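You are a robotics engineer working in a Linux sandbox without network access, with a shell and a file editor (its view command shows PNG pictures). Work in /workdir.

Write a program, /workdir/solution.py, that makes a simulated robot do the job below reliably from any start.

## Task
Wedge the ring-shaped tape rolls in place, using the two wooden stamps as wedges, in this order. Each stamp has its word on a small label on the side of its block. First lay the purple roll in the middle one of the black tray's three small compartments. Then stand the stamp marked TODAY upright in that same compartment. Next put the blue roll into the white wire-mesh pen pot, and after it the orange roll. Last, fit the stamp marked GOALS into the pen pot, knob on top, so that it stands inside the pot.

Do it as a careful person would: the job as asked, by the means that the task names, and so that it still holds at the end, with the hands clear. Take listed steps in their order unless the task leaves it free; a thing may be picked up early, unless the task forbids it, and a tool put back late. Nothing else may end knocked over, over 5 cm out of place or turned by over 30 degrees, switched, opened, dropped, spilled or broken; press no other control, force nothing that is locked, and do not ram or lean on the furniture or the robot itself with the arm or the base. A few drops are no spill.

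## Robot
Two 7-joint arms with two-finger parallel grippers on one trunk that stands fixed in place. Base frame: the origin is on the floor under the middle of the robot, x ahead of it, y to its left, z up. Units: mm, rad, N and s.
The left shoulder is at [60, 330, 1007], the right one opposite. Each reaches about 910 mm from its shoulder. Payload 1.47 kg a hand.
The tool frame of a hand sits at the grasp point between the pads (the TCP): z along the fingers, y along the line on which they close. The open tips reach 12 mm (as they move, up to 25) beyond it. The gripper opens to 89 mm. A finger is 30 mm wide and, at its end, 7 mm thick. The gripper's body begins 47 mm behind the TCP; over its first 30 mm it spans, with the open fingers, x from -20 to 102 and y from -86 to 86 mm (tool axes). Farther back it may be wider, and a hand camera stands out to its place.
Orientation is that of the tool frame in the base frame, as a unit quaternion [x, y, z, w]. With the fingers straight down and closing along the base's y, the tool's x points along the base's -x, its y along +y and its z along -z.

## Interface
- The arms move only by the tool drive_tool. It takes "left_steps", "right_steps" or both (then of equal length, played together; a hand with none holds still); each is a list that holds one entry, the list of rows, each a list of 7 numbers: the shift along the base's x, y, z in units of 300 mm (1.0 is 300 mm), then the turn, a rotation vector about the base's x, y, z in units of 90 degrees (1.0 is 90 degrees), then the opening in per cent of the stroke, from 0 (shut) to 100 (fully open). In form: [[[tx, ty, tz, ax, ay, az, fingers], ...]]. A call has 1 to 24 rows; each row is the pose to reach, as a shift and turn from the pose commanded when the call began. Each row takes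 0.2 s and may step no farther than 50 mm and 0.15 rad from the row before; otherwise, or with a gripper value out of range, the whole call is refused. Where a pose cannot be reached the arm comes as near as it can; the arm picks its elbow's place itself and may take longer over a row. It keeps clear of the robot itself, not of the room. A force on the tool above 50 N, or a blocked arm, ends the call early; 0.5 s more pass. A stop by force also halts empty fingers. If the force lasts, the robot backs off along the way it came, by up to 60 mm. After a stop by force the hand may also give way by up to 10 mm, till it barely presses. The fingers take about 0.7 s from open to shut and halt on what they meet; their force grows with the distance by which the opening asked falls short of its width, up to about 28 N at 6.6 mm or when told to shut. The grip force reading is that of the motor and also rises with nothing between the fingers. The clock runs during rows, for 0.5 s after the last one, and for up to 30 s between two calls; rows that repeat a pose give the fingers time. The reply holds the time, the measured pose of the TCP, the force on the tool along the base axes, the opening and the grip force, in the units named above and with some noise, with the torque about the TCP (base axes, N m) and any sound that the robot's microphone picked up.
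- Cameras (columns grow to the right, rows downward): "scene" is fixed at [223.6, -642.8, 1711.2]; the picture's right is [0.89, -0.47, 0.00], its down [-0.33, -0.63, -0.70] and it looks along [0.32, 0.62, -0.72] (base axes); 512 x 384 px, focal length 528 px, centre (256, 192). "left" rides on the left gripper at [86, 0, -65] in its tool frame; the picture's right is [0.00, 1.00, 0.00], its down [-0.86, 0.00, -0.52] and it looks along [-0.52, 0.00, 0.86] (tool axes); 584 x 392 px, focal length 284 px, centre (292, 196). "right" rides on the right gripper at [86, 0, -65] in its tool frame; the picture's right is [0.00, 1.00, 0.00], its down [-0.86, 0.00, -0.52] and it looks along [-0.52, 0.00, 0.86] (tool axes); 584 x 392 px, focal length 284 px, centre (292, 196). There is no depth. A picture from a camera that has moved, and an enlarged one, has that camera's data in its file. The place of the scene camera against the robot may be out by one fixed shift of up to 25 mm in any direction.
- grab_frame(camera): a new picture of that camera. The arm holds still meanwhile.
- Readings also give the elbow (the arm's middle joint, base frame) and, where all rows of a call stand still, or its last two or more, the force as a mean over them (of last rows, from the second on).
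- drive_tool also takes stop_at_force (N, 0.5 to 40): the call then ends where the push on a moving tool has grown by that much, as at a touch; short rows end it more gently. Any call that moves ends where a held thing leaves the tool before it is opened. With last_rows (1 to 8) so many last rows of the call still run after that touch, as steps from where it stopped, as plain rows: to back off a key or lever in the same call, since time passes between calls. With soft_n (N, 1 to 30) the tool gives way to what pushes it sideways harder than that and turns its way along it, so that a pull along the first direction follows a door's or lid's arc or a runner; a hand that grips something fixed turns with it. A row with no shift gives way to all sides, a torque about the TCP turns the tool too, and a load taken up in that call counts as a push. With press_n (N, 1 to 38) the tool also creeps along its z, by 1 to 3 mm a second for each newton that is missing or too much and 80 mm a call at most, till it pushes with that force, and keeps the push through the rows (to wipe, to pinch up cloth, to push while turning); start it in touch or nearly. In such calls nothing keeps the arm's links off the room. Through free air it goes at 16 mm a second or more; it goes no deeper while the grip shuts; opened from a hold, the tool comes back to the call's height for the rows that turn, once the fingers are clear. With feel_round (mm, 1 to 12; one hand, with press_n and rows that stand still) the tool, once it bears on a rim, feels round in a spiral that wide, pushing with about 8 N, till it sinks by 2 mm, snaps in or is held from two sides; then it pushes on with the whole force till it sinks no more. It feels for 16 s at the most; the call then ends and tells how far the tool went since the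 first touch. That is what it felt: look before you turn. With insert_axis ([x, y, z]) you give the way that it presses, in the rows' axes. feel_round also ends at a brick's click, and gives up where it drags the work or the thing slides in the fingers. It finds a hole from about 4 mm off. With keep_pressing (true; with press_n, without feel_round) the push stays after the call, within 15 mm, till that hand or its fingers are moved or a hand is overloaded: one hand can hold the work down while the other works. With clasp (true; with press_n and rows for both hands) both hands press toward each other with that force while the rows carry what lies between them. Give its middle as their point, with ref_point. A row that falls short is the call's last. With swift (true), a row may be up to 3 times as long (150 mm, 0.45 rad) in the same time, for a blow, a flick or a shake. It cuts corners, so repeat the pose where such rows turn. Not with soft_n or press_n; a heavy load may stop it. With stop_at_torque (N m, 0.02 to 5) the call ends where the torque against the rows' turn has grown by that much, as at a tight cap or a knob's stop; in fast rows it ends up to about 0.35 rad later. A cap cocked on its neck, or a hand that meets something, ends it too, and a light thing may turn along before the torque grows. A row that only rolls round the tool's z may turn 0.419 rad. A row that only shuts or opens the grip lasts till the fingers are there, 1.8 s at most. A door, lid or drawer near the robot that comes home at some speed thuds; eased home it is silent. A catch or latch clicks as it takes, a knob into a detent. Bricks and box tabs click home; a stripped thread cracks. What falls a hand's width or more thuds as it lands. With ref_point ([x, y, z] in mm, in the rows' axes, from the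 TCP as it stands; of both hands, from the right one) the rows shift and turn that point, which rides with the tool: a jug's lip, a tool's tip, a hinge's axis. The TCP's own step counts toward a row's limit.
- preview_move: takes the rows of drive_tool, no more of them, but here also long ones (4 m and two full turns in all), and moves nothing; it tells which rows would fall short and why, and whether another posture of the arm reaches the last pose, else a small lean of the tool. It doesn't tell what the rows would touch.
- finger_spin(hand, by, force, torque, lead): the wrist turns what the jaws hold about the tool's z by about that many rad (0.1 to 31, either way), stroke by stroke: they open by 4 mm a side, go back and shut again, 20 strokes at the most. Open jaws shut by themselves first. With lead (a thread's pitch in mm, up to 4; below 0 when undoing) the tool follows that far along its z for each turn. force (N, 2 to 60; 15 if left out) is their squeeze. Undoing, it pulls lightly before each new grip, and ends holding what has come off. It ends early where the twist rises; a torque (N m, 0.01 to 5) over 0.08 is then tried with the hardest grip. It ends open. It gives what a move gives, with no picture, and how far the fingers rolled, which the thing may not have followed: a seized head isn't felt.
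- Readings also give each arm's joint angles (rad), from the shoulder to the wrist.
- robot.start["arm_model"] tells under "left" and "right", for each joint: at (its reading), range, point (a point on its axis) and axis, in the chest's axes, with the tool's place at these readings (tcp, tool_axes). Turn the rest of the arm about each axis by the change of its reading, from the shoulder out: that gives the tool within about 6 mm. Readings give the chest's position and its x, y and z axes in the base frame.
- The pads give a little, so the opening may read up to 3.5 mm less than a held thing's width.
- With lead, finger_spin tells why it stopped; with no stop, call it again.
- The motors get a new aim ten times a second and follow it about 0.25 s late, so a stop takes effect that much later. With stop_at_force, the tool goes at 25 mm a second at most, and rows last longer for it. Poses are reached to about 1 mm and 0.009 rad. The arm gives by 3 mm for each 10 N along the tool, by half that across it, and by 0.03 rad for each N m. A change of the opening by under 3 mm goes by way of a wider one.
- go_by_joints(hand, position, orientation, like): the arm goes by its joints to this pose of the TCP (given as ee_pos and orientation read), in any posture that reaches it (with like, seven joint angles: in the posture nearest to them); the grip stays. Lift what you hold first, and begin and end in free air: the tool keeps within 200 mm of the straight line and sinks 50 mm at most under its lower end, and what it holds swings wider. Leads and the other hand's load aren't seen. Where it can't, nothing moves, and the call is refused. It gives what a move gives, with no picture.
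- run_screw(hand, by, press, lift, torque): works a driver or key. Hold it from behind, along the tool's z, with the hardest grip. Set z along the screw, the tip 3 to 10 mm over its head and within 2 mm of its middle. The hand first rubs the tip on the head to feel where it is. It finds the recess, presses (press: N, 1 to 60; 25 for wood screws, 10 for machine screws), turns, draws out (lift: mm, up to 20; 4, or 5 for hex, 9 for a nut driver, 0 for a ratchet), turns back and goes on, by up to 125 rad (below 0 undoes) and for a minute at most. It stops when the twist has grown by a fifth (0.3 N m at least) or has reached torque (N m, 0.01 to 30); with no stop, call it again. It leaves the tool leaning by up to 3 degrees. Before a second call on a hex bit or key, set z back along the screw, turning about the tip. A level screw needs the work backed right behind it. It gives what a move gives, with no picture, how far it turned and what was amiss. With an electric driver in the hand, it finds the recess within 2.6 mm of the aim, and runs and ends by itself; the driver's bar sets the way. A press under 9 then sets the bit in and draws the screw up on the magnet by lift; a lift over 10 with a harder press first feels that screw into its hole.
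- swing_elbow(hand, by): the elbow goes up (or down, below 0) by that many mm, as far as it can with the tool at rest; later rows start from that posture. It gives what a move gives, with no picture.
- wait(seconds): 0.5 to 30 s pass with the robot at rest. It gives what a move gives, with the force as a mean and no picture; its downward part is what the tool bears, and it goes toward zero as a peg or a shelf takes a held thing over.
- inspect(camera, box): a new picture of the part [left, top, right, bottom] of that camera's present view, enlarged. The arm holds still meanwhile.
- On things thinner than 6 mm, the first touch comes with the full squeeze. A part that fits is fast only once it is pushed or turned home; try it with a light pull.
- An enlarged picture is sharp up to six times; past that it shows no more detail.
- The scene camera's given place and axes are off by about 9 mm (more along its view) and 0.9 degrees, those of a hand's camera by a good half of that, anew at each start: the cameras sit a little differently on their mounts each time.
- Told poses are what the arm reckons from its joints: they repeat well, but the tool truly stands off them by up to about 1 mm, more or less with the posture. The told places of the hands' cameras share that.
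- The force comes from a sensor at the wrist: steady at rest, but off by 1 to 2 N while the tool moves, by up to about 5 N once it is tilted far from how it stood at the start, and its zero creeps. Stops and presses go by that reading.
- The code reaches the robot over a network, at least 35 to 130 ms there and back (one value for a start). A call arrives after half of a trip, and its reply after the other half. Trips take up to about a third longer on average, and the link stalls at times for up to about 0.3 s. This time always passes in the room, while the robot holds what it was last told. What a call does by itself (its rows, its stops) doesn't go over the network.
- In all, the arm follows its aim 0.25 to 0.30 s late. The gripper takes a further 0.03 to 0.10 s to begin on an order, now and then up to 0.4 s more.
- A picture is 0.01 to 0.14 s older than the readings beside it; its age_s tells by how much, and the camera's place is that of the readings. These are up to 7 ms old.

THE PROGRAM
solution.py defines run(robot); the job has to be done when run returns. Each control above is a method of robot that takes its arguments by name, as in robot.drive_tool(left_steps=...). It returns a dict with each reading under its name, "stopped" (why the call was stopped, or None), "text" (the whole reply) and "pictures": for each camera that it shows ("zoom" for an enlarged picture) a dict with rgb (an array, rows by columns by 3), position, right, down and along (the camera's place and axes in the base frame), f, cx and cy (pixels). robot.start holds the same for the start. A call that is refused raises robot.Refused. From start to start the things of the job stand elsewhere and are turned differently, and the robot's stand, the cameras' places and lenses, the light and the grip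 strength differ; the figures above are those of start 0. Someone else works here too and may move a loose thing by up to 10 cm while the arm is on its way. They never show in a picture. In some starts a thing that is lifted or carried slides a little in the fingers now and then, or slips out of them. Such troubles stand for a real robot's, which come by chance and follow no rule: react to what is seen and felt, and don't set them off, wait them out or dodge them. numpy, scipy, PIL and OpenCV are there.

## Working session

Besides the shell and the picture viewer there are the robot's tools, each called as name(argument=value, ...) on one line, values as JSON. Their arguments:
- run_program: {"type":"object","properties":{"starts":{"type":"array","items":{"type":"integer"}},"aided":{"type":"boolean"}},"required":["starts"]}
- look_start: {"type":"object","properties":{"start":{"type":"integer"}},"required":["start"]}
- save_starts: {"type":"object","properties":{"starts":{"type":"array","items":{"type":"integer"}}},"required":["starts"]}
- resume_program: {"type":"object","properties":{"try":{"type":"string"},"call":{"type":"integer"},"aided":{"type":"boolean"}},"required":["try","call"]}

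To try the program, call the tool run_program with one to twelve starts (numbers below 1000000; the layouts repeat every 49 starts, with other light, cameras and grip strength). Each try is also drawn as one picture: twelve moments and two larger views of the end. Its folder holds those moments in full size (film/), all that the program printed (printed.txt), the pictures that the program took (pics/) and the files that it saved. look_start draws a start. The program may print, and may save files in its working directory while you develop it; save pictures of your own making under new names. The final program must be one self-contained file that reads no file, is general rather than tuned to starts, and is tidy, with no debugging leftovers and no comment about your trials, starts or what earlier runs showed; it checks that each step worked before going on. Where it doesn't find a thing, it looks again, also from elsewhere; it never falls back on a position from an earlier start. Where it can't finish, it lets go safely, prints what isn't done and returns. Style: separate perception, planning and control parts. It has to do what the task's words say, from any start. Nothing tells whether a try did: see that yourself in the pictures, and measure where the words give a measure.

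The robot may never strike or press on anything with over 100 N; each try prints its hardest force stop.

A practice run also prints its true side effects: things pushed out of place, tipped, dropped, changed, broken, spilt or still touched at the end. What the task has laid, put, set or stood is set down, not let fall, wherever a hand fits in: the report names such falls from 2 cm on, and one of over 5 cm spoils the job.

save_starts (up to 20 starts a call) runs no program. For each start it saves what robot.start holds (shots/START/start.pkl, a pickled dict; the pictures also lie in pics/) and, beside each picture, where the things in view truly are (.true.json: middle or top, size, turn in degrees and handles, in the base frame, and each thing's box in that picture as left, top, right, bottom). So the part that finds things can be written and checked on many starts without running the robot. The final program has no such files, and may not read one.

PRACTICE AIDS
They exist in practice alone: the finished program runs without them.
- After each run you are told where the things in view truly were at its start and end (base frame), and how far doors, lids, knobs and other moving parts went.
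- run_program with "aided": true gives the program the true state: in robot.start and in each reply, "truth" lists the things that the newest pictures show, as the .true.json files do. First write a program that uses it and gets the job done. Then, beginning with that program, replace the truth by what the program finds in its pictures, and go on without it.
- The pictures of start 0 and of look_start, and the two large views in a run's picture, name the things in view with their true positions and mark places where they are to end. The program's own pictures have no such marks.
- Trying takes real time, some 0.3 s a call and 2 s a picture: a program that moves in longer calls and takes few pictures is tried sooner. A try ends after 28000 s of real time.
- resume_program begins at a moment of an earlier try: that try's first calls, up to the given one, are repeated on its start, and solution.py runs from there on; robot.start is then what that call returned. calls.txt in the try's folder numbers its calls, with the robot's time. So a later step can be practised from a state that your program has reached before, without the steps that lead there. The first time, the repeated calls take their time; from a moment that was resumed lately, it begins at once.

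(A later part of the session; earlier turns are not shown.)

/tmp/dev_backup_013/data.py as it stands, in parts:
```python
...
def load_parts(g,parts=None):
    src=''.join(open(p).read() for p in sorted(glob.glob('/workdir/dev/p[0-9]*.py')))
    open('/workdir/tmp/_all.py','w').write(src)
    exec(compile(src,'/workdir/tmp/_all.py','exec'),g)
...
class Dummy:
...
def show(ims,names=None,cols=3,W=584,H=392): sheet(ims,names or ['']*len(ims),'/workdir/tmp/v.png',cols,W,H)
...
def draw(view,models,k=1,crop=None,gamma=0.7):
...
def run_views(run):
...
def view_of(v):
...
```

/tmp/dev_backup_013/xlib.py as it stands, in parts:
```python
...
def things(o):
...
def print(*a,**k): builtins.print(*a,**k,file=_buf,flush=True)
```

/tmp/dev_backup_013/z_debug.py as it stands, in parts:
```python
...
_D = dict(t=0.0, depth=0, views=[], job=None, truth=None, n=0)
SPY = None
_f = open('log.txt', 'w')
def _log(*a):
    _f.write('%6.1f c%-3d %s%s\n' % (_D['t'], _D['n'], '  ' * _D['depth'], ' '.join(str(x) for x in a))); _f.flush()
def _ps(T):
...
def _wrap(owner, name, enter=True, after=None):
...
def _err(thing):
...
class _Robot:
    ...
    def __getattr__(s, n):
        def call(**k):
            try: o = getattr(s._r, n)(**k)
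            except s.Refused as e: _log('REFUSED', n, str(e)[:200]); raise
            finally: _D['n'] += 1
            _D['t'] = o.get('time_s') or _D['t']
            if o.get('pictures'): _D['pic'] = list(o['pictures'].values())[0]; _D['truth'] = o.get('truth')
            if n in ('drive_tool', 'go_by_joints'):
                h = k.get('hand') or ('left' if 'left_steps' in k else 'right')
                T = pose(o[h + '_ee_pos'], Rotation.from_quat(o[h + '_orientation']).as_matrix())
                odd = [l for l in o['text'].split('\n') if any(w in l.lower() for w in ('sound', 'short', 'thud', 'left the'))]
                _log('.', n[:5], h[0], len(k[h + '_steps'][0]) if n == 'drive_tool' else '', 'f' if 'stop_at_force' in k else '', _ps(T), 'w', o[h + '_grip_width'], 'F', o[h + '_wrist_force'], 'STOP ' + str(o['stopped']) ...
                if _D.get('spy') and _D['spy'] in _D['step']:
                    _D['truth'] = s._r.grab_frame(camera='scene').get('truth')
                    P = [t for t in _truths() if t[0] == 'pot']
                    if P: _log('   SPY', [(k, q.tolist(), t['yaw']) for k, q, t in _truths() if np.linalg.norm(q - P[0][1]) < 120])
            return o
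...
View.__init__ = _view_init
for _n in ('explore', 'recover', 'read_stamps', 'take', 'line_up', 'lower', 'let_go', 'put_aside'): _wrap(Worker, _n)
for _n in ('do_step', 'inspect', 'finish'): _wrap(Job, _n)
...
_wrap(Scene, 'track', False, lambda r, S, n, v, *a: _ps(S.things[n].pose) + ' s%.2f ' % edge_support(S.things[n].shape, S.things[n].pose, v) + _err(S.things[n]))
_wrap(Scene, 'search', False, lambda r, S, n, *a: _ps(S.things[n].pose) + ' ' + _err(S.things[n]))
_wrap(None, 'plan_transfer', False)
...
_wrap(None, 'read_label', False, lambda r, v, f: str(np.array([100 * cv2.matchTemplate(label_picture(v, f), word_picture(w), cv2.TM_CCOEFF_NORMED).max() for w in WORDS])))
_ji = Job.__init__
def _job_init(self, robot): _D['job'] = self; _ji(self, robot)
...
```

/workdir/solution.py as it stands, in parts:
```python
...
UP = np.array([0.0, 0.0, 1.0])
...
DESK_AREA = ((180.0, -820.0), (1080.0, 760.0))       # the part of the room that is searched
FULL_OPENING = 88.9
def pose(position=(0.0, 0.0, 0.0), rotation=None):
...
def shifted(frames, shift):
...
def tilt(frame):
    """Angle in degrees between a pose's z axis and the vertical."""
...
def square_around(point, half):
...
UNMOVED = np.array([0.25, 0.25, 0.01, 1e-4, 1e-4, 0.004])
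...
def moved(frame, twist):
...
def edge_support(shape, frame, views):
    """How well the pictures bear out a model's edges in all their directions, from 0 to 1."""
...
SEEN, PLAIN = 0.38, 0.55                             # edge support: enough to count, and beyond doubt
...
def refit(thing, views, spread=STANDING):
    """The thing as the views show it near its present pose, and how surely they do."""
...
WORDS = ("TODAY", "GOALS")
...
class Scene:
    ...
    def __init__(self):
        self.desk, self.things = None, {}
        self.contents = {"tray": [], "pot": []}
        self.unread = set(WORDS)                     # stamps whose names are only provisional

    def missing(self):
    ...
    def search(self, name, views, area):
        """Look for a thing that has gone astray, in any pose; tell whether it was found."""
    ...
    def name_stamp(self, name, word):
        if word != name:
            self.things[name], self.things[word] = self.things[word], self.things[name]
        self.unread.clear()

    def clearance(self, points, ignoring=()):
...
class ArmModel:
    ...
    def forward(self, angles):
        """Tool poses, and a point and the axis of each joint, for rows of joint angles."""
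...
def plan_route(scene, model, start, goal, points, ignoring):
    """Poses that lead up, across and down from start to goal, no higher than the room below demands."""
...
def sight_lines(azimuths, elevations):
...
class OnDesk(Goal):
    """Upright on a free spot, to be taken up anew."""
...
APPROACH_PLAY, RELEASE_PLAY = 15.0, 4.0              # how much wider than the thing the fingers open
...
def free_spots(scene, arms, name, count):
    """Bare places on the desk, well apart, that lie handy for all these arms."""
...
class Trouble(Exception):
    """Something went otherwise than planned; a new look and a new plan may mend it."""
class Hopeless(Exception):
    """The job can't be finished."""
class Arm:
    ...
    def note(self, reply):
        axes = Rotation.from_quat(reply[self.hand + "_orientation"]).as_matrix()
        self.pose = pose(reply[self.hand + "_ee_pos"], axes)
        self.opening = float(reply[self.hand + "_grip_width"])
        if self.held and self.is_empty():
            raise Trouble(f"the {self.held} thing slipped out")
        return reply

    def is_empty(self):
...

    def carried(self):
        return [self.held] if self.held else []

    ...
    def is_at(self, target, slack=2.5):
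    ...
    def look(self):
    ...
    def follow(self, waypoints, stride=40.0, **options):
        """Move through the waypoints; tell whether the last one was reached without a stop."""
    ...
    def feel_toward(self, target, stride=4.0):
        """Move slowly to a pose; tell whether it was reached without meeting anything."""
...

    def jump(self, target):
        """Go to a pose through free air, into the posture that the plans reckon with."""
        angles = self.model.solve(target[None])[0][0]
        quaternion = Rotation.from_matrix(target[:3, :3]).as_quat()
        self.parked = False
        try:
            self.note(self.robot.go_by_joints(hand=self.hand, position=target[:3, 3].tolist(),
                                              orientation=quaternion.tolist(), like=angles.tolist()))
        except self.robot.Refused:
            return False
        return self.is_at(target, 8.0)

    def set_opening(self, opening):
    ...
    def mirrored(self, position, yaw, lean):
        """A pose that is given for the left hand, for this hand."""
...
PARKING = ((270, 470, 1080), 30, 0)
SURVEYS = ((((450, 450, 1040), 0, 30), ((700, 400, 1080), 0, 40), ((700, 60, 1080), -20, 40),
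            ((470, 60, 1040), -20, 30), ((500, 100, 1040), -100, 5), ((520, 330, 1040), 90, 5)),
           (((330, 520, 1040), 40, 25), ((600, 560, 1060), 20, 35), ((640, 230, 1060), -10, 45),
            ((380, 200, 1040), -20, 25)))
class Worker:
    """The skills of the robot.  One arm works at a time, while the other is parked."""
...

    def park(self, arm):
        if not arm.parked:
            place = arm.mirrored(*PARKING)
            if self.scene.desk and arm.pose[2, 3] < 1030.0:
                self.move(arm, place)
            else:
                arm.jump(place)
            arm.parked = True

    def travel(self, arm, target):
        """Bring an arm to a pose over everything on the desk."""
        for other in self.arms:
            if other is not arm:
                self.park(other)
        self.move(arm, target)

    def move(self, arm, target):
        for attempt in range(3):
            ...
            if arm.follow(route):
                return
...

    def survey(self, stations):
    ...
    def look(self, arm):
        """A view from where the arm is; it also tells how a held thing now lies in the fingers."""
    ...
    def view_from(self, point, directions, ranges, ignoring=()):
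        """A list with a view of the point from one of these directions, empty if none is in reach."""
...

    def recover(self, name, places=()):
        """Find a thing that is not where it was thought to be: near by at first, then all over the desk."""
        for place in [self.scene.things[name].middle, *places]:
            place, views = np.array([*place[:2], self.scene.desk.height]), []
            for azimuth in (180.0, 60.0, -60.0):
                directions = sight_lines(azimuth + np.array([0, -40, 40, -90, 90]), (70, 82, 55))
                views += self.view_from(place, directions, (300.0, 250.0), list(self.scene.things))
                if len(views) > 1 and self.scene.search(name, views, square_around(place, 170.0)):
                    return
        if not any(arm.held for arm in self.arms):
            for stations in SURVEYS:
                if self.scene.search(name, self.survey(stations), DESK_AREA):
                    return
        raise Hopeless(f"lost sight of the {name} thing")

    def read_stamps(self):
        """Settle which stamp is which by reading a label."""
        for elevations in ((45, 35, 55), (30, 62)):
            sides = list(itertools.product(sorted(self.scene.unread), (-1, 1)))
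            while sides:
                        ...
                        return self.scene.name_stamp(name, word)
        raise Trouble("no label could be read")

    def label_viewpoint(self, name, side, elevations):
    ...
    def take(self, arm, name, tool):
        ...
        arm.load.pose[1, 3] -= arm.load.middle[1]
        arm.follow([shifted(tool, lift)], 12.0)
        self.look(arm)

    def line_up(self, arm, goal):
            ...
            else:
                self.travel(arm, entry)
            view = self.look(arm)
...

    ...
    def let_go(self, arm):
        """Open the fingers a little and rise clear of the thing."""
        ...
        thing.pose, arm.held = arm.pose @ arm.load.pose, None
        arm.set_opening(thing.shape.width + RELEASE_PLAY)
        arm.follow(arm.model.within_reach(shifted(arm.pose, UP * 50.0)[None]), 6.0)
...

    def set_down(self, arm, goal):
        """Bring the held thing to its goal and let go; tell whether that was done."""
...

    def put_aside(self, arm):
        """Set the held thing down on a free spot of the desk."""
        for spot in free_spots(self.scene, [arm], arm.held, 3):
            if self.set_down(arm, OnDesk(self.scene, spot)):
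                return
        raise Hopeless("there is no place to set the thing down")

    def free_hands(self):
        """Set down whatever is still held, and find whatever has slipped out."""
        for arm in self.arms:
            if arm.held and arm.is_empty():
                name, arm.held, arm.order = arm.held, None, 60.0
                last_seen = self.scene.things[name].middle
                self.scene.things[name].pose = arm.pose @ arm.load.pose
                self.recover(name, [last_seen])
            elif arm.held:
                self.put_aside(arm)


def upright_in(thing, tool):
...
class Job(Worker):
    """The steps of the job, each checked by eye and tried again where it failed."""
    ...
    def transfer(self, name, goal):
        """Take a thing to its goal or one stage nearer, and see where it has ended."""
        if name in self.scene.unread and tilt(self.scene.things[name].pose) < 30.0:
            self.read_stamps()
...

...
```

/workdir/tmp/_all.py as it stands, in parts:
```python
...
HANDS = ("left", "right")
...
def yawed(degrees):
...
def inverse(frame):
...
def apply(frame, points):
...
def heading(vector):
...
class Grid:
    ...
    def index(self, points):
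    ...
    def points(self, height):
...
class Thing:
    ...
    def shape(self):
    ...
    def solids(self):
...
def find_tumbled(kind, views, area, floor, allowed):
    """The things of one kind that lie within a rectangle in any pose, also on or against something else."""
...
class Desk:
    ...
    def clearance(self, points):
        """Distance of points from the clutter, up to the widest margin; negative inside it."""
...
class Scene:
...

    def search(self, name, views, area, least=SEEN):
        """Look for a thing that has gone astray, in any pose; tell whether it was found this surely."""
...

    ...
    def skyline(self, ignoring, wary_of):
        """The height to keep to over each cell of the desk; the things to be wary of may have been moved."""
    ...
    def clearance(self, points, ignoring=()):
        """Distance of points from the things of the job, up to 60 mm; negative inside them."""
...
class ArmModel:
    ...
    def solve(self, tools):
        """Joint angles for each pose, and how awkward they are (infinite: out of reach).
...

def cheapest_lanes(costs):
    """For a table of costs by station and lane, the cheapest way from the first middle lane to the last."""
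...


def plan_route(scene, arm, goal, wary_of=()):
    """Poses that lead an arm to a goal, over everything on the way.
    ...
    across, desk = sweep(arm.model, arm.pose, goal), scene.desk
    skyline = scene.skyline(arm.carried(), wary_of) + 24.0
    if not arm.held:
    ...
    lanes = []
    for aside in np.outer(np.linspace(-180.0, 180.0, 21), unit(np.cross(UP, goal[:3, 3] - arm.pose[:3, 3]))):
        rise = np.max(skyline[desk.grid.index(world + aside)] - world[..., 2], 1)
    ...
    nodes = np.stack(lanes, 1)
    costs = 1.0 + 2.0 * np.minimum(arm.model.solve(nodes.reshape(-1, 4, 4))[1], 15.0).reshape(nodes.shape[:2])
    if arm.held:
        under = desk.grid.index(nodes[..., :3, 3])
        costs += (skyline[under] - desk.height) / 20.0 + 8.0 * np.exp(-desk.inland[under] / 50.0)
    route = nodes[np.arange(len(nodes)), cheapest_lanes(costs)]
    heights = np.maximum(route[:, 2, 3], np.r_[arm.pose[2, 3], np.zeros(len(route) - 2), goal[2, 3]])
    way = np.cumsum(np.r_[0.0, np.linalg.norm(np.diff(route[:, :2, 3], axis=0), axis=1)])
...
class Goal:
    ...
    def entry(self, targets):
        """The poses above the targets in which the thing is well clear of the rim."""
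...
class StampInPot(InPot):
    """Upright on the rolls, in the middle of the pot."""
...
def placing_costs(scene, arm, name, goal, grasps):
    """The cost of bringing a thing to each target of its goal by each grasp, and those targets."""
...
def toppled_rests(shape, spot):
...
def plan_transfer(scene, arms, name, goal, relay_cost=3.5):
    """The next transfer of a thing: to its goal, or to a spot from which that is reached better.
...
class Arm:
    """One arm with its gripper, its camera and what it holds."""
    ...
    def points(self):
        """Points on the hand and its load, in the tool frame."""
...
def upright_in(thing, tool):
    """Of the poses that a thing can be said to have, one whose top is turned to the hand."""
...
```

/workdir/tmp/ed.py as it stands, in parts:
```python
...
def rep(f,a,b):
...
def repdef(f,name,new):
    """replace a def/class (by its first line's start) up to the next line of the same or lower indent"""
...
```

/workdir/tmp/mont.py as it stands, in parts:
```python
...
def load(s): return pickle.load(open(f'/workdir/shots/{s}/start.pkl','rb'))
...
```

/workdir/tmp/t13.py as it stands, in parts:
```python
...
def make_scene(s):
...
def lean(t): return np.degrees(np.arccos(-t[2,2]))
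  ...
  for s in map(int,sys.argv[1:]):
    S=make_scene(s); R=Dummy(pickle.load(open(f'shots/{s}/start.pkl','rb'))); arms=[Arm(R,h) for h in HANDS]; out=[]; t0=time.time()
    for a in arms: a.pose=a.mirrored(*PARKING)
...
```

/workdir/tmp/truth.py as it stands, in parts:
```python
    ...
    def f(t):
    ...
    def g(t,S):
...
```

View /workdir/tmp/v.png

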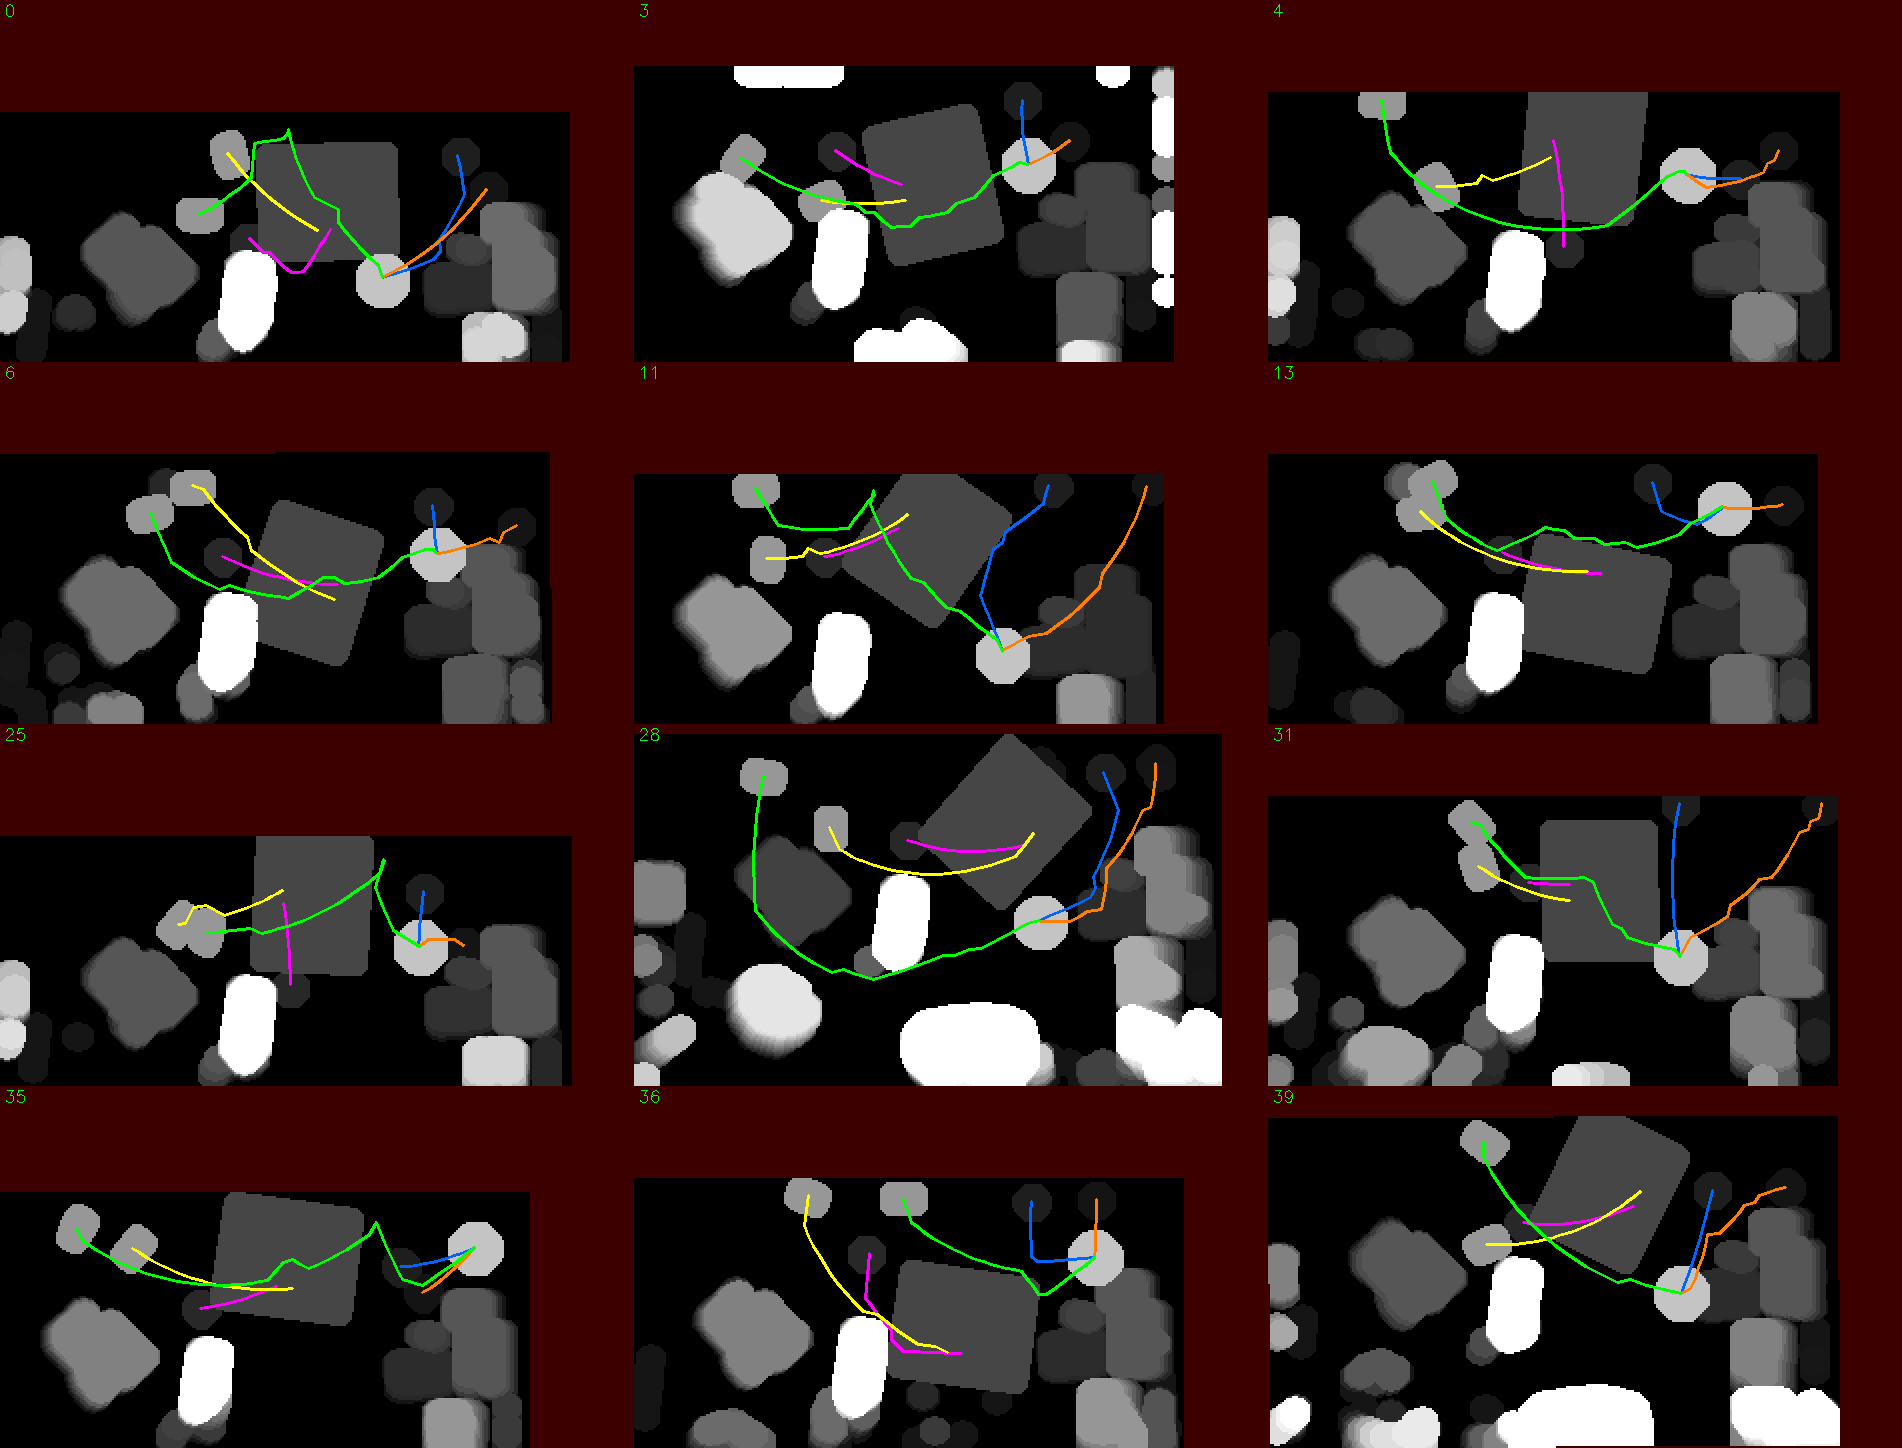

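```bash
cd /workdir && cat > tmp/e6.py <<'E'
from ed import *
repdef('p5','def cheapest_lanes','''
def cheapest_lanes(points, tolls):
    """The cheapest way through points given by station and lane, from the first middle lane to the last."""
    lanes = np.arange(points.shape[1])
    totals, origins = np.where(lanes == len(lanes) // 2, 0.0, np.inf), []
    for before, here, toll in zip(points, points[1:], tolls[1:]):
        lengths = np.hypot(np.linalg.norm(here[:, None] - before, axis=2), 10.0)
        options = np.where(np.abs(lanes[:, None] - lanes) <= 3, totals + lengths * toll[:, None], np.inf)
        totals = options.min(1)
        origins.append(options.argmin(1))
    way = [len(lanes) // 2]
    for origin in origins[::-1]:
        way.append(origin[way[-1]])
    return way[::-1]
''')
rep('p5','np.linspace(-180.0, 180.0, 21)','np.linspace(-260.0, 260.0, 53)')
rep('p5','''    costs = 1.0 + 2.0 * np.minimum(arm.model.solve(nodes.reshape(-1, 4, 4))[1], 15.0).reshape(nodes.shape[:2])
    if arm.held:
        under = desk.grid.index(nodes[..., :3, 3])
        costs += (skyline[under] - desk.height) / 20.0 + 8.0 * np.exp(-desk.inland[under] / 50.0)
    route = nodes[np.arange(len(nodes)), cheapest_lanes(costs)]
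''','''    tolls = 1.0 + np.minimum(arm.model.solve(nodes.reshape(-1, 4, 4))[1], 30.0).reshape(nodes.shape[:2])
    if arm.held:
        loads = (nodes @ arm.load.pose)[..., :3, 3]
        under = desk.grid.index(loads)
        tolls += (loads[..., 2] + skyline[under] - 2 * desk.height) / 40.0 + 8.0 * np.exp(-desk.inland[under] / 50.0)
    route = nodes[np.arange(len(nodes)), cheapest_lanes(nodes[..., :3, 3], tolls)]
''')
E
cd tmp && python3 e6.py && cd .. && (OMP_NUM_THREADS=1 python3 tmp/w4.py 0 3 4 6 28 36)
```

```text
0 pur r44 bad0/15 b0.22 h120/194 | TOD r20 bad0/13 b0.51 h59/59 | blu l36 bad0/16 b0.38 h112/122 | ora l36 bad0/12 b0.41 h118/122 | GOA r0 bad0/16 b0.75 h24/27 | GOA l36 bad0/18 b0.39 h104/122 15s 0.15
3 pur r0 bad0/10 b0.77 h59/59 | TOD r0 bad0/28 b0.91 h59/59 | blu l0 bad0/8 b0.89 h122/122 | ora l0 bad0/7 b0.91 h122/122 | GOA r10 bad0/36 b0.52 h59/122 11s 0.27
4 pur r28 bad0/13 b0.58 h59/103 | TOD r0 bad0/17 b0.90 h59/59 | blu l0 bad0/9 b1.01 h122/122 | ora l0 bad0/15 b0.79 h122/122 | GOA r20 bad0/40 b0.47 h47/122 9s 0.29
6 pur r20 bad0/13 b0.53 h59/59 | TOD l28 bad0/19 b0.57 h59/59 | blu l0 bad0/7 b0.93 h122/122 | ora l0 bad0/13 b0.92 h122/122 | GOA r36 bad0/32 b0.31 h59/122 6s 0.22
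28 pur r0 bad0/14 b0.73 h59/59 | TOD r0 bad0/29 b0.69 h59/59 | blu l10 bad0/18 b0.55 h90/122 | ora l0 bad0/26 b0.53 h45/122 | GOA r28 bad0/39 b0.30 h24/122 9s 0.28
36 pur r44 bad0/19 b0.27 h66/140 | TOD r36 bad0/20 b0.31 h53/60 | blu l0 bad0/13 b0.77 h122/122 | ora l0 bad0/8 b0.88 h122/122 | GOA l0 bad0/28 b0.97 h66/122 18s 0.22
```

View /workdir/tmp/v.png

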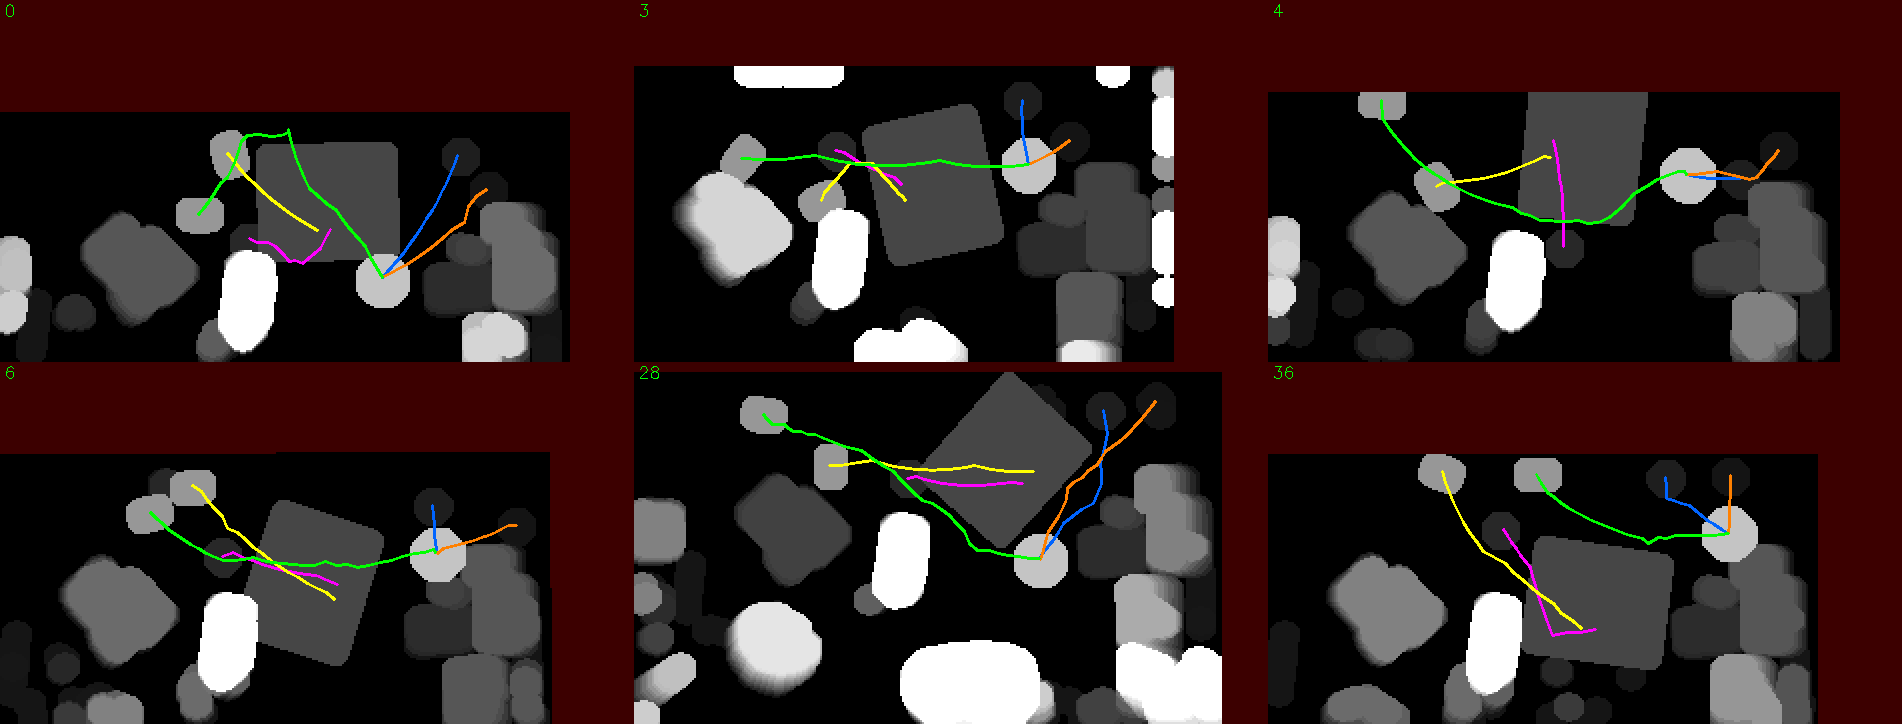

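```bash
cd /workdir && cat > tmp/e7.py <<'E'
from ed import *
rep('p5','def plan_route(scene, arm, goal, wary_of=()):','def plan_route(scene, arm, goal, wary_of=(), headroom=24.0):')
rep('p5','wary_of) + 24.0','wary_of) + headroom')
rep('p6','''        self.opening = float(reply[self.hand + "_grip_width"])
''','''        self.opening, self.angles = float(reply[self.hand + "_grip_width"]), np.array(reply[self.hand + "_joint angles"])
''')
rep('p6','''    def carried(self):''','''    def is_flipped(self):
        """Whether the arm has drifted into another kind of posture than the plans reckon with."""
        return self.angles[5] < -0.1 or abs(self.angles[4]) > 2.6 or abs(self.angles[0]) > 2.4

    def carried(self):''')
repdef('p6','def jump(','''
    def jump(self, target, angles=None):
        """Go to a pose through free air, by default into the posture that the plans reckon with."""
        angles = self.model.solve(target[None])[0][0] if angles is None else angles
        quaternion = Rotation.from_matrix(target[:3, :3]).as_quat()
        self.parked = False
        try:
            self.note(self.robot.go_by_joints(hand=self.hand, position=target[:3, 3].tolist(),
                                              orientation=quaternion.tolist(), like=angles.tolist()))
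        except self.robot.Refused:
            return False
        return self.is_at(target, 8.0)

    def straighten_wrist(self):
        angles = self.angles * [1, 1, 1, 1, 1, 0, 1]
        tool = self.model.forward(angles[None])[0][0]
        return tool[2, 3] > self.pose[2, 3] - 50.0 and self.jump(pose(tool[:, 3], tool[:, :3]), angles)
''')
repdef('p6','def park(','''
    def park(self, arm):
        """Take an arm out of the way, and into its usual posture."""
        if not arm.parked:
            place = arm.mirrored(*PARKING)
            if self.scene.desk and arm.pose[2, 3] < 1030.0:
                arm.follow(plan_route(self.scene, arm, place, headroom=60.0))
            if arm.is_flipped() or not arm.is_at(place, 8.0):
                if not arm.jump(place) and arm.straighten_wrist():
                    arm.jump(place)
            arm.parked = True
''')
repdef('p6','def travel(','''
    def travel(self, arm, target, wary_of=()):
        """Bring an arm to a pose over everything on the desk; where it is held up, it tries a higher way."""
        for other in self.arms:
            if other is not arm:
                self.park(other)
        if arm.is_flipped() and not arm.held:
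            self.park(arm)
        for headroom in (24.0, 60.0, 110.0):
            if arm.follow(plan_route(self.scene, arm, target, wary_of, headroom)):
                return
            if arm.is_flipped() or not arm.held:
                self.park(arm)
        raise Trouble("the arm does not get there")
''')
repdef('p6','def move(','')
repdef('p6','def recover(','''
    def recover(self, name, places=()):
        """Find a thing that is not where it was thought to be: near by at first, then all over the desk."""
        views = []
        for place in [self.scene.things[name].middle, *places]:
            place = np.array([*place[:2], self.scene.desk.height])
            for azimuth in (180.0, 60.0, -60.0):
                directions = sight_lines(azimuth + np.array([0, -40, 40, -90, 90]), (68, 80, 55))
                views += self.view_from(place, directions, (280.0, 240.0), list(self.scene.things))
            if self.scene.search(name, views[-3:], square_around(place, 180.0), PLAIN):
                return
        for stations in () if any(arm.held for arm in self.arms) else SURVEYS:
            views += self.survey(stations)
            if self.scene.search(name, views, DESK_AREA, PLAIN):
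                return
        if not self.scene.search(name, views, DESK_AREA, SEEN):
            raise Hopeless(f"lost sight of the {name} thing")
''')
rep('p4','def search(self, name, views, area, least=SEEN):','def search(self, name, views, area, least):')
rep('p6','''        raise Trouble("no label could be read")
''','''        if not self.scene.stamps_told_apart:
            raise Trouble("no label could be read")
''')
rep('p4','''        self.unread = set(WORDS)                     # stamps whose names are only provisional
''','''        self.unread = set(WORDS)                     # stamps whose names should be checked by a label
        self.stamps_told_apart = False
''')
rep('p4','''        self.unread.clear()
''','''        self.unread, self.stamps_told_apart = set(), True
''')
rep('p6','''        arm.follow([shifted(tool, lift)], 12.0)
        self.look(arm)''','''        arm.follow([shifted(tool, UP * 24.0)], 8.0)
        self.look(arm)''')
rep('p6','self.travel(arm, entry)','self.travel(arm, entry, [goal.container])')
rep('p6','arm.set_opening(thing.shape.width + RELEASE_PLAY)','arm.set_opening(max(arm.opening, thing.shape.width) + RELEASE_PLAY)')
repdef('p6','def put_aside(','''
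    def put_aside(self, arm):
        """Set the held thing down on a free spot of the desk or, failing that, on whatever lies below it."""
        for spot in free_spots(self.scene, [arm], arm.held, 3):
            for rest in [spot] + toppled_rests(arm.load.shape, spot):
                if self.set_down(arm, OnDesk(self.scene, arm.load.kind, rest)):
                    return
        arm.feel_toward(shifted(arm.pose, UP * (self.scene.desk.height - arm.pose[2, 3])))
        self.let_go(arm)
''')
repdef('p6','def free_hands(','''
    def free_hands(self):
        """Set down whatever is still held, and find whatever has slipped out."""
        for arm in self.arms:
            if arm.held and arm.is_empty():
                name, arm.held, arm.order = arm.held, None, FULL_OPENING
                thing = self.scene.things[name]
                last_seen, thing.pose = thing.middle, pose((*arm.pose[:2, 3], self.scene.desk.height))
                self.recover(name, [last_seen])
            elif arm.held:
                self.put_aside(arm)
''')
rep('p6','tilt(self.scene.things[name].pose) < 30.0:','tilt(self.scene.things[name].pose) < 10.0:')
E
cd tmp && python3 e7.py && cd .. && python3 - <<'E'
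p='/workdir/dev/z_debug.py'; s=open(p).read()
s=s.replace("'F', o[h + '_wrist_force'], ","'F', o[h + '_wrist_force'], 'q', ' '.join('%.1f' % a for a in o[h + '_joint angles']), ")
s=s.replace("SPY = None\n","SPY = None\nDROPS = 0.0\n")
s=s.replace("_ji = Job.__init__","""_tr = Worker.travel
def _travel(self, arm, target, wary_of=()):
    rng = _D.setdefault('rng', np.random.default_rng(int(abs(self.scene.things['tray'].pose[0, 3]) * 1000)))
    if DROPS and arm.held and arm.held not in _D.setdefault('dropped', set()) and wary_of:
        _D['dropped'].add(arm.held)
        if rng.random() < DROPS:
            for other in self.arms:
                if other is not arm: self.park(other)
            route = plan_route(self.scene, arm, target, wary_of); k = int(rng.uniform(0.2, 0.85) * len(route))
            T = shifted(route[k], UP * 20); T = moved(T, np.r_[0, 0, 0, T[:3, 1] * rng.uniform(-0.9, 0.9) + T[:3, 0] * rng.uniform(-0.5, 0.5)])
            arm.follow(list(route[:k]) + [T]); _log('DROP', arm.held, _ps(arm.pose @ arm.load.pose))
            name, arm.held = arm.held, None
            arm.set_opening(70.0); arm.follow([shifted(arm.pose, UP * 50)]); arm.set_opening(0.0); arm.held = name
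            raise Trouble('test drop')
    return _tr(self, arm, target, wary_of)
Worker.travel = _travel
_ji = Job.__init__""")
s=s.replace("'let_go', 'put_aside')","'let_go', 'put_aside')")
s=s.replace("_wrap(Scene, 'search', False, lambda r, S, n, *a: _ps(S.things[n].pose) + ' ' + _err(S.things[n]))","_wrap(Scene, 'search', False, lambda r, S, n, v, *a: _ps(S.things[n].pose) + ' s%.2f ' % refit(S.things[n], v, UNMOVED)[1] + _err(S.things[n]))")
open(p,'w').write(s)
E
cat > mk.sh <<'E'
#!/bin/bash
cd /workdir; cat dev/p[0-9]*.py > solution.py; [ "$1" = d ] && sed "s/^DROPS = 0.0/DROPS = ${2:-0.0}/" dev/z_debug.py >> solution.py; python3 -m py_compile solution.py && wc -l solution.py
E
cat > tmp/w5.py <<'E'
import sys; sys.path.insert(0,'/workdir/dev')
from data import *
ims=[]
for run,kind,nums in (('013_start6','stamp',None),('013_start12','stamp',None)):
    V=run_views(run); W=[view_of(v) for v in V[-2:]]
    t=time.time(); F=find_tumbled(kind,W,square_around(V[-1]['tool'][:3,3],250.),749.5,lambda t:True)
    print(run,time.time()-t,[(f.pose[:3,3],tilt(f.pose),edge_support(f.shape,f.pose,W)) for f in F])
    ims+=[draw(w,[(f.shape,f.pose) for f in F],2,(F[0].middle,584,392)) for w in W]
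show(ims,None,2)
E
python3 tmp/w5.py
```

```text
013_start6 1.4729728698730469 [(array([ 596.83, -488.78,  762.99]), 89.25802313315859, 0.7603949090491714)]
013_start12 2.604672431945801 [(array([ 577.76, -262.75,  765.49]), 91.35945029528357, 0.7273467474504989)]
```

View /workdir/tmp/v.png

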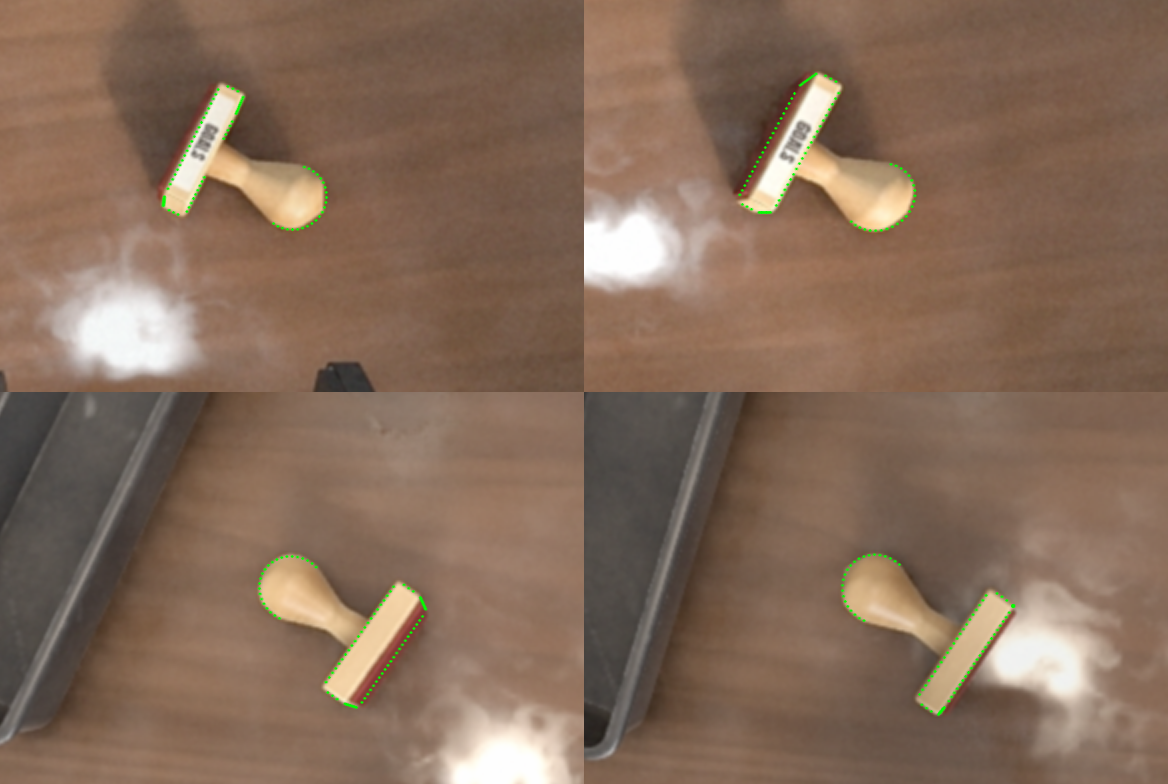

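```bash
cd /workdir && cat > tmp/w6.py <<'E'
import sys; sys.path.insert(0,'/workdir/dev'); sys.path.insert(0,'/workdir/tmp')
from data import *
from t13 import make_scene, lean
rng=np.random.default_rng(1)
for s in map(int,sys.argv[1:]):
  for trial in range(3):
    S=make_scene(s); R=Dummy(pickle.load(open(f'shots/{s}/start.pkl','rb'))); arms=[Arm(R,h) for h in HANDS]; out=[]; t0=time.time()
    for a in arms: a.pose=a.mirrored(*PARKING)
    name='GOALS'; th=S.things[name]; S.contents['pot']=['blue','orange']; goal=StampInPot(S)
    while True:
        tray=trial==2
        p=apply(S.things['tray'].pose,[rng.uniform(-100,100),rng.choice([4,80]),4]) if tray else np.array([rng.uniform(400,750),rng.uniform(-500,300),750])
        th.pose=pose(p,yawed(rng.uniform(0,360)))@th.shape.lying
        if S.clearance(np.vstack(th.solids())+[0,0,1.5],[name]).min()>0.5 and S.desk.inland[S.desk.grid.index(p)]>40 and S.desk.clearance(p[None]+[0,0,2])[0]>40: break
    out.append(f'{p[:2].round()} H{heading(th.pose[:,2]):.0f}'+' tray'*tray)
    for k in range(4):
        p=plan_transfer(S,arms,name,goal)
        if p.arm is None: out.append('FAIL'); break
        a=p.arm; g=inverse(upright_in(th,p.tool))@p.tool
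        a.pose=shifted(p.tool,UP*25); a.held=name; a.load=Thing(th.kind,inverse(g)); a.opening=th.shape.width
        (c,),tg=placing_costs(S,a,name,p.goal,g[None]); tg=tg[c.argmin()]; c=c.min()
        r=plan_route(S,a,p.goal.entry(tg)@g,[p.goal.container]); q,e=a.model.solve(r)
        out.append(f"{a.hand[0]} {lean(p.tool):.0f}>{lean(tg@g):.0f} t{tilt(tg):.0f} c{p.cost:.1f} bad{np.isinf(e).sum()}/{len(r)}")
        a.pose=a.mirrored(*PARKING); a.held=None; th.pose=tg
        if p.goal is goal: break
    print(s,' | '.join(out),'%.0fs'%(time.time()-t0),flush=True)
E
(OMP_NUM_THREADS=1 timeout 560 python3 tmp/w6.py 3 4 6 13 28 31 > tmp/w6.out 2>&1 &) ; ./mk.sh d 0.6
```

```text
2068 solution.py
```

run_program(starts=[6,12,16,17], aided=true)

```text
start 6: the program ran to its end; ended at 641 s after 324 calls; force stops 0; side effects: none; picture: runs/018_start6/film.png
truly, at the start (base frame, mm): washi tape roll middle [667.0, -265.0, 760.0], turned 57.0 degrees; tray top [751.0, 22.0, 754.0], turned 162.0 degrees; rubber stamp middle [492.0, -340.0, 789.0], turned -86.0 degrees; washi tape roll middle [539.0, 262.0, 757.0], turned 161.0 degrees; pen pot middle [659.0, 273.0, 799.0], turned -86.0 degrees; washi tape roll middle [589.0, 471.0, 755.0], turned -139.0 degrees; rubber stamp middle [558.0, -449.0, 789.0], turned -79.0 degrees; pen pot top [659.0, 273.0, 754.0], turned -86.0 degrees
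truly, at the end (base frame, mm): washi tape roll middle [727.0, 31.0, 764.0], turned 173.0 degrees; tray top [749.0, 23.0, 754.0], turned 162.0 degrees; rubber stamp middle [761.0, 20.0, 793.0], turned -109.0 degrees; pen pot middle [658.0, 274.0, 799.0], turned -86.0 degrees; washi tape roll middle [657.0, 274.0, 774.0], turned -138.0 degrees; rubber stamp middle [658.0, 273.0, 818.0], turned -15.0 degrees; pen pot top [658.0, 274.0, 754.0], turned -86.0 degrees
truly, parts that move: pink sticker book cover turns from 0 (shut) to 180 (open) degrees: -0 at the start, -0 to -0 on the way, -0 at the end; key ring turns from 0 (shut) to 120 (open) degrees: -3.5 at the start, -3.5 to -3.5 on the way, -3.5 at the end; white memo book cover turns from 0 (shut) to 180 (open) degrees: -0 at the start, -0 to -0 on the way, -0 at the end; yellow notebook cover turns from 0 (shut) to 180 (open) degrees: 0 at the start, 0 to 0 on the way, 0 at the end; grey notebook cover turns from 0 (shut) to 180 (open) degrees: -0 at the start, -0 to -0 on the way, -0 at the end; zip pull turns from 0 (shut) to 25 (open) degrees: -5.5 at the start, -5.5 to -5.5 on the way, -5.5 at the end

start 12: the program ran to its end; ended at 185 s after 76 calls; force stops 0; side effects: stamp tipped; stamp was dropped, not set down; rubber stamp was let fall 8 cm into its place; picture: runs/018_start12/film.png
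truly, at the start (base frame, mm): washi tape roll middle [657.0, -286.0, 760.0], turned 2.0 degrees; tray top [726.0, 40.0, 754.0], turned 160.0 degrees; rubber stamp middle [417.0, -139.0, 789.0], turned -138.0 degrees; washi tape roll middle [476.0, 253.0, 757.0], turned -165.0 degrees; pen pot middle [512.0, 426.0, 799.0], turned -44.0 degrees; washi tape roll middle [387.0, 357.0, 755.0], turned 42.0 degrees; rubber stamp middle [390.0, -590.0, 789.0], turned 169.0 degrees; pen pot top [512.0, 426.0, 754.0], turned -44.0 degrees
truly, at the end (base frame, mm): washi tape roll middle [711.0, 51.0, 764.0], turned 75.0 degrees; tray top [726.0, 40.0, 754.0], turned 160.0 degrees; rubber stamp middle [660.0, 63.0, 780.0], turned -114.0 degrees; washi tape roll middle [476.0, 253.0, 757.0], turned -165.0 degrees; pen pot middle [512.0, 426.0, 799.0], turned -44.0 degrees; washi tape roll middle [387.0, 357.0, 755.0], turned 42.0 degrees; rubber stamp middle [390.0, -590.0, 789.0], turned 169.0 degrees
truly, parts that move: pink sticker book cover turns from 0 (shut) to 180 (open) degrees: -0 at the start, -0 to -0 on the way, -0 at the end; yellow notebook cover turns from 0 (shut) to 180 (open) degrees: 0 at the start, 0 to 0 on the way, 0 at the end; key ring turns from 0 (shut) to 120 (open) degrees: -3.5 at the start, -3.5 to -3.5 on the way, -3.5 at the end; zip pull turns from 0 (shut) to 25 (open) degrees: -5.5 at the start, -5.5 to -5.5 on the way, -5.5 at the end; lobster clasp turns from 0 (shut) to 110 (open) degrees: -1.4 at the start, -1.4 to -1.4 on the way, -1.4 at the end; white memo book cover turns from 0 (shut) to 180 (open) degrees: -0 at the start, -0 to -0 on the way, -0 at the end; black sticker album cover turns from 0 (shut) to 180 (open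) degrees: -0 at the start, -0 to -0 on the way, -0 at the end; grey notebook cover turns from 0 (shut) to 180 (open) degrees: -0 at the start, -0 to -0 on the way, -0 at the end
Stopped: the TODAY thing or its place is out of reach
Not done: stand the TODAY stamp in that compartment
Not done: put the blue roll into the pen pot
Not done: put the orange roll into the pen pot
Not done: fit the GOALS stamp into the pen pot

start 16: the program ran to its end; ended at 181 s after 93 calls; force stops 0; side effects: stamp tipped; stamp was dropped, not set down; rubber stamp was let fall 9 cm into its place; picture: runs/018_start16/film.png
truly, at the start (base frame, mm): washi tape roll middle [662.0, -296.0, 760.0], turned 87.0 degrees; tray top [780.0, -54.0, 754.0], turned 55.0 degrees; rubber stamp middle [728.0, -367.0, 789.0], turned 154.0 degrees; washi tape roll middle [576.0, 255.0, 757.0], turned -152.0 degrees; pen pot middle [715.0, 274.0, 799.0], turned -29.0 degrees; washi tape roll middle [603.0, 503.0, 755.0], turned -158.0 degrees; rubber stamp middle [523.0, -423.0, 789.0], turned -64.0 degrees; pen pot top [715.0, 274.0, 754.0], turned -29.0 degrees
truly, at the end (base frame, mm): washi tape roll middle [773.0, -65.0, 764.0], turned -52.0 degrees; tray top [781.0, -54.0, 754.0], turned 55.0 degrees; rubber stamp middle [668.0, -199.0, 772.0], turned -27.0 degrees; washi tape roll middle [576.0, 255.0, 757.0], turned -152.0 degrees; pen pot middle [715.0, 274.0, 799.0], turned -29.0 degrees; washi tape roll middle [603.0, 503.0, 755.0], turned -158.0 degrees; rubber stamp middle [523.0, -423.0, 789.0], turned -64.0 degrees
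truly, parts that move: pink sticker book cover turns from 0 (shut) to 180 (open) degrees: -0 at the start, -0 to -0 on the way, -0 at the end; white memo book cover turns from 0 (shut) to 180 (open) degrees: -0 at the start, -0 to -0 on the way, -0 at the end; yellow notebook cover turns from 0 (shut) to 180 (open) degrees: 0 at the start, 0 to 0 on the way, 0 at the end; grey notebook cover turns from 0 (shut) to 180 (open) degrees: -0 at the start, -0 to -0 on the way, -0 at the end; lobster clasp turns from 0 (shut) to 110 (open) degrees: -1.4 at the start, -1.4 to -1.4 on the way, -1.4 at the end; zip pull turns from 0 (shut) to 25 (open) degrees: -5.5 at the start, -5.5 to -5.5 on the way, -5.5 at the end
Stopped: the TODAY thing or its place is out of reach
Not done: stand the TODAY stamp in that compartment
Not done: put the blue roll into the pen pot
Not done: put the orange roll into the pen pot
Not done: fit the GOALS stamp into the pen pot

start 17: the program ran to its end; ended at 403 s after 214 calls; force stops 0; side effects: none; picture: runs/018_start17/film.png
truly, at the start (base frame, mm): washi tape roll middle [680.0, -227.0, 760.0], turned -24.0 degrees; tray top [557.0, -30.0, 754.0], turned -90.0 degrees; rubber stamp middle [563.0, -492.0, 789.0], turned -7.0 degrees; washi tape roll middle [572.0, 203.0, 757.0], turned -117.0 degrees; pen pot middle [825.0, 138.0, 799.0], turned -171.0 degrees; washi tape roll middle [490.0, 434.0, 755.0], turned 25.0 degrees; rubber stamp middle [440.0, -568.0, 789.0], turned -5.0 degrees; pen pot top [825.0, 138.0, 754.0], turned -171.0 degrees
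truly, at the end (base frame, mm): washi tape roll middle [557.0, -55.0, 764.0], turned 31.0 degrees; tray top [557.0, -31.0, 754.0], turned -90.0 degrees; rubber stamp middle [556.0, -19.0, 793.0], turned 0.0 degrees; pen pot middle [824.0, 138.0, 799.0], turned -171.0 degrees; washi tape roll middle [824.0, 138.0, 774.0], turned -16.0 degrees; rubber stamp middle [825.0, 138.0, 818.0], turned 0.0 degrees
truly, parts that move: pink sticker book cover turns from 0 (shut) to 180 (open) degrees: -0 at the start, -0 to -0 on the way, -0 at the end; key ring turns from 0 (shut) to 120 (open) degrees: -3.5 at the start, -3.5 to -3.5 on the way, -3.5 at the end; white memo book cover turns from 0 (shut) to 180 (open) degrees: -0 at the start, -0 to -0 on the way, -0 at the end; yellow notebook cover turns from 0 (shut) to 180 (open) degrees: 0 at the start, 0 to 0 on the way, 0 at the end; grey notebook cover turns from 0 (shut) to 180 (open) degrees: -0 at the start, -0 to -0 on the way, -0 at the end
```

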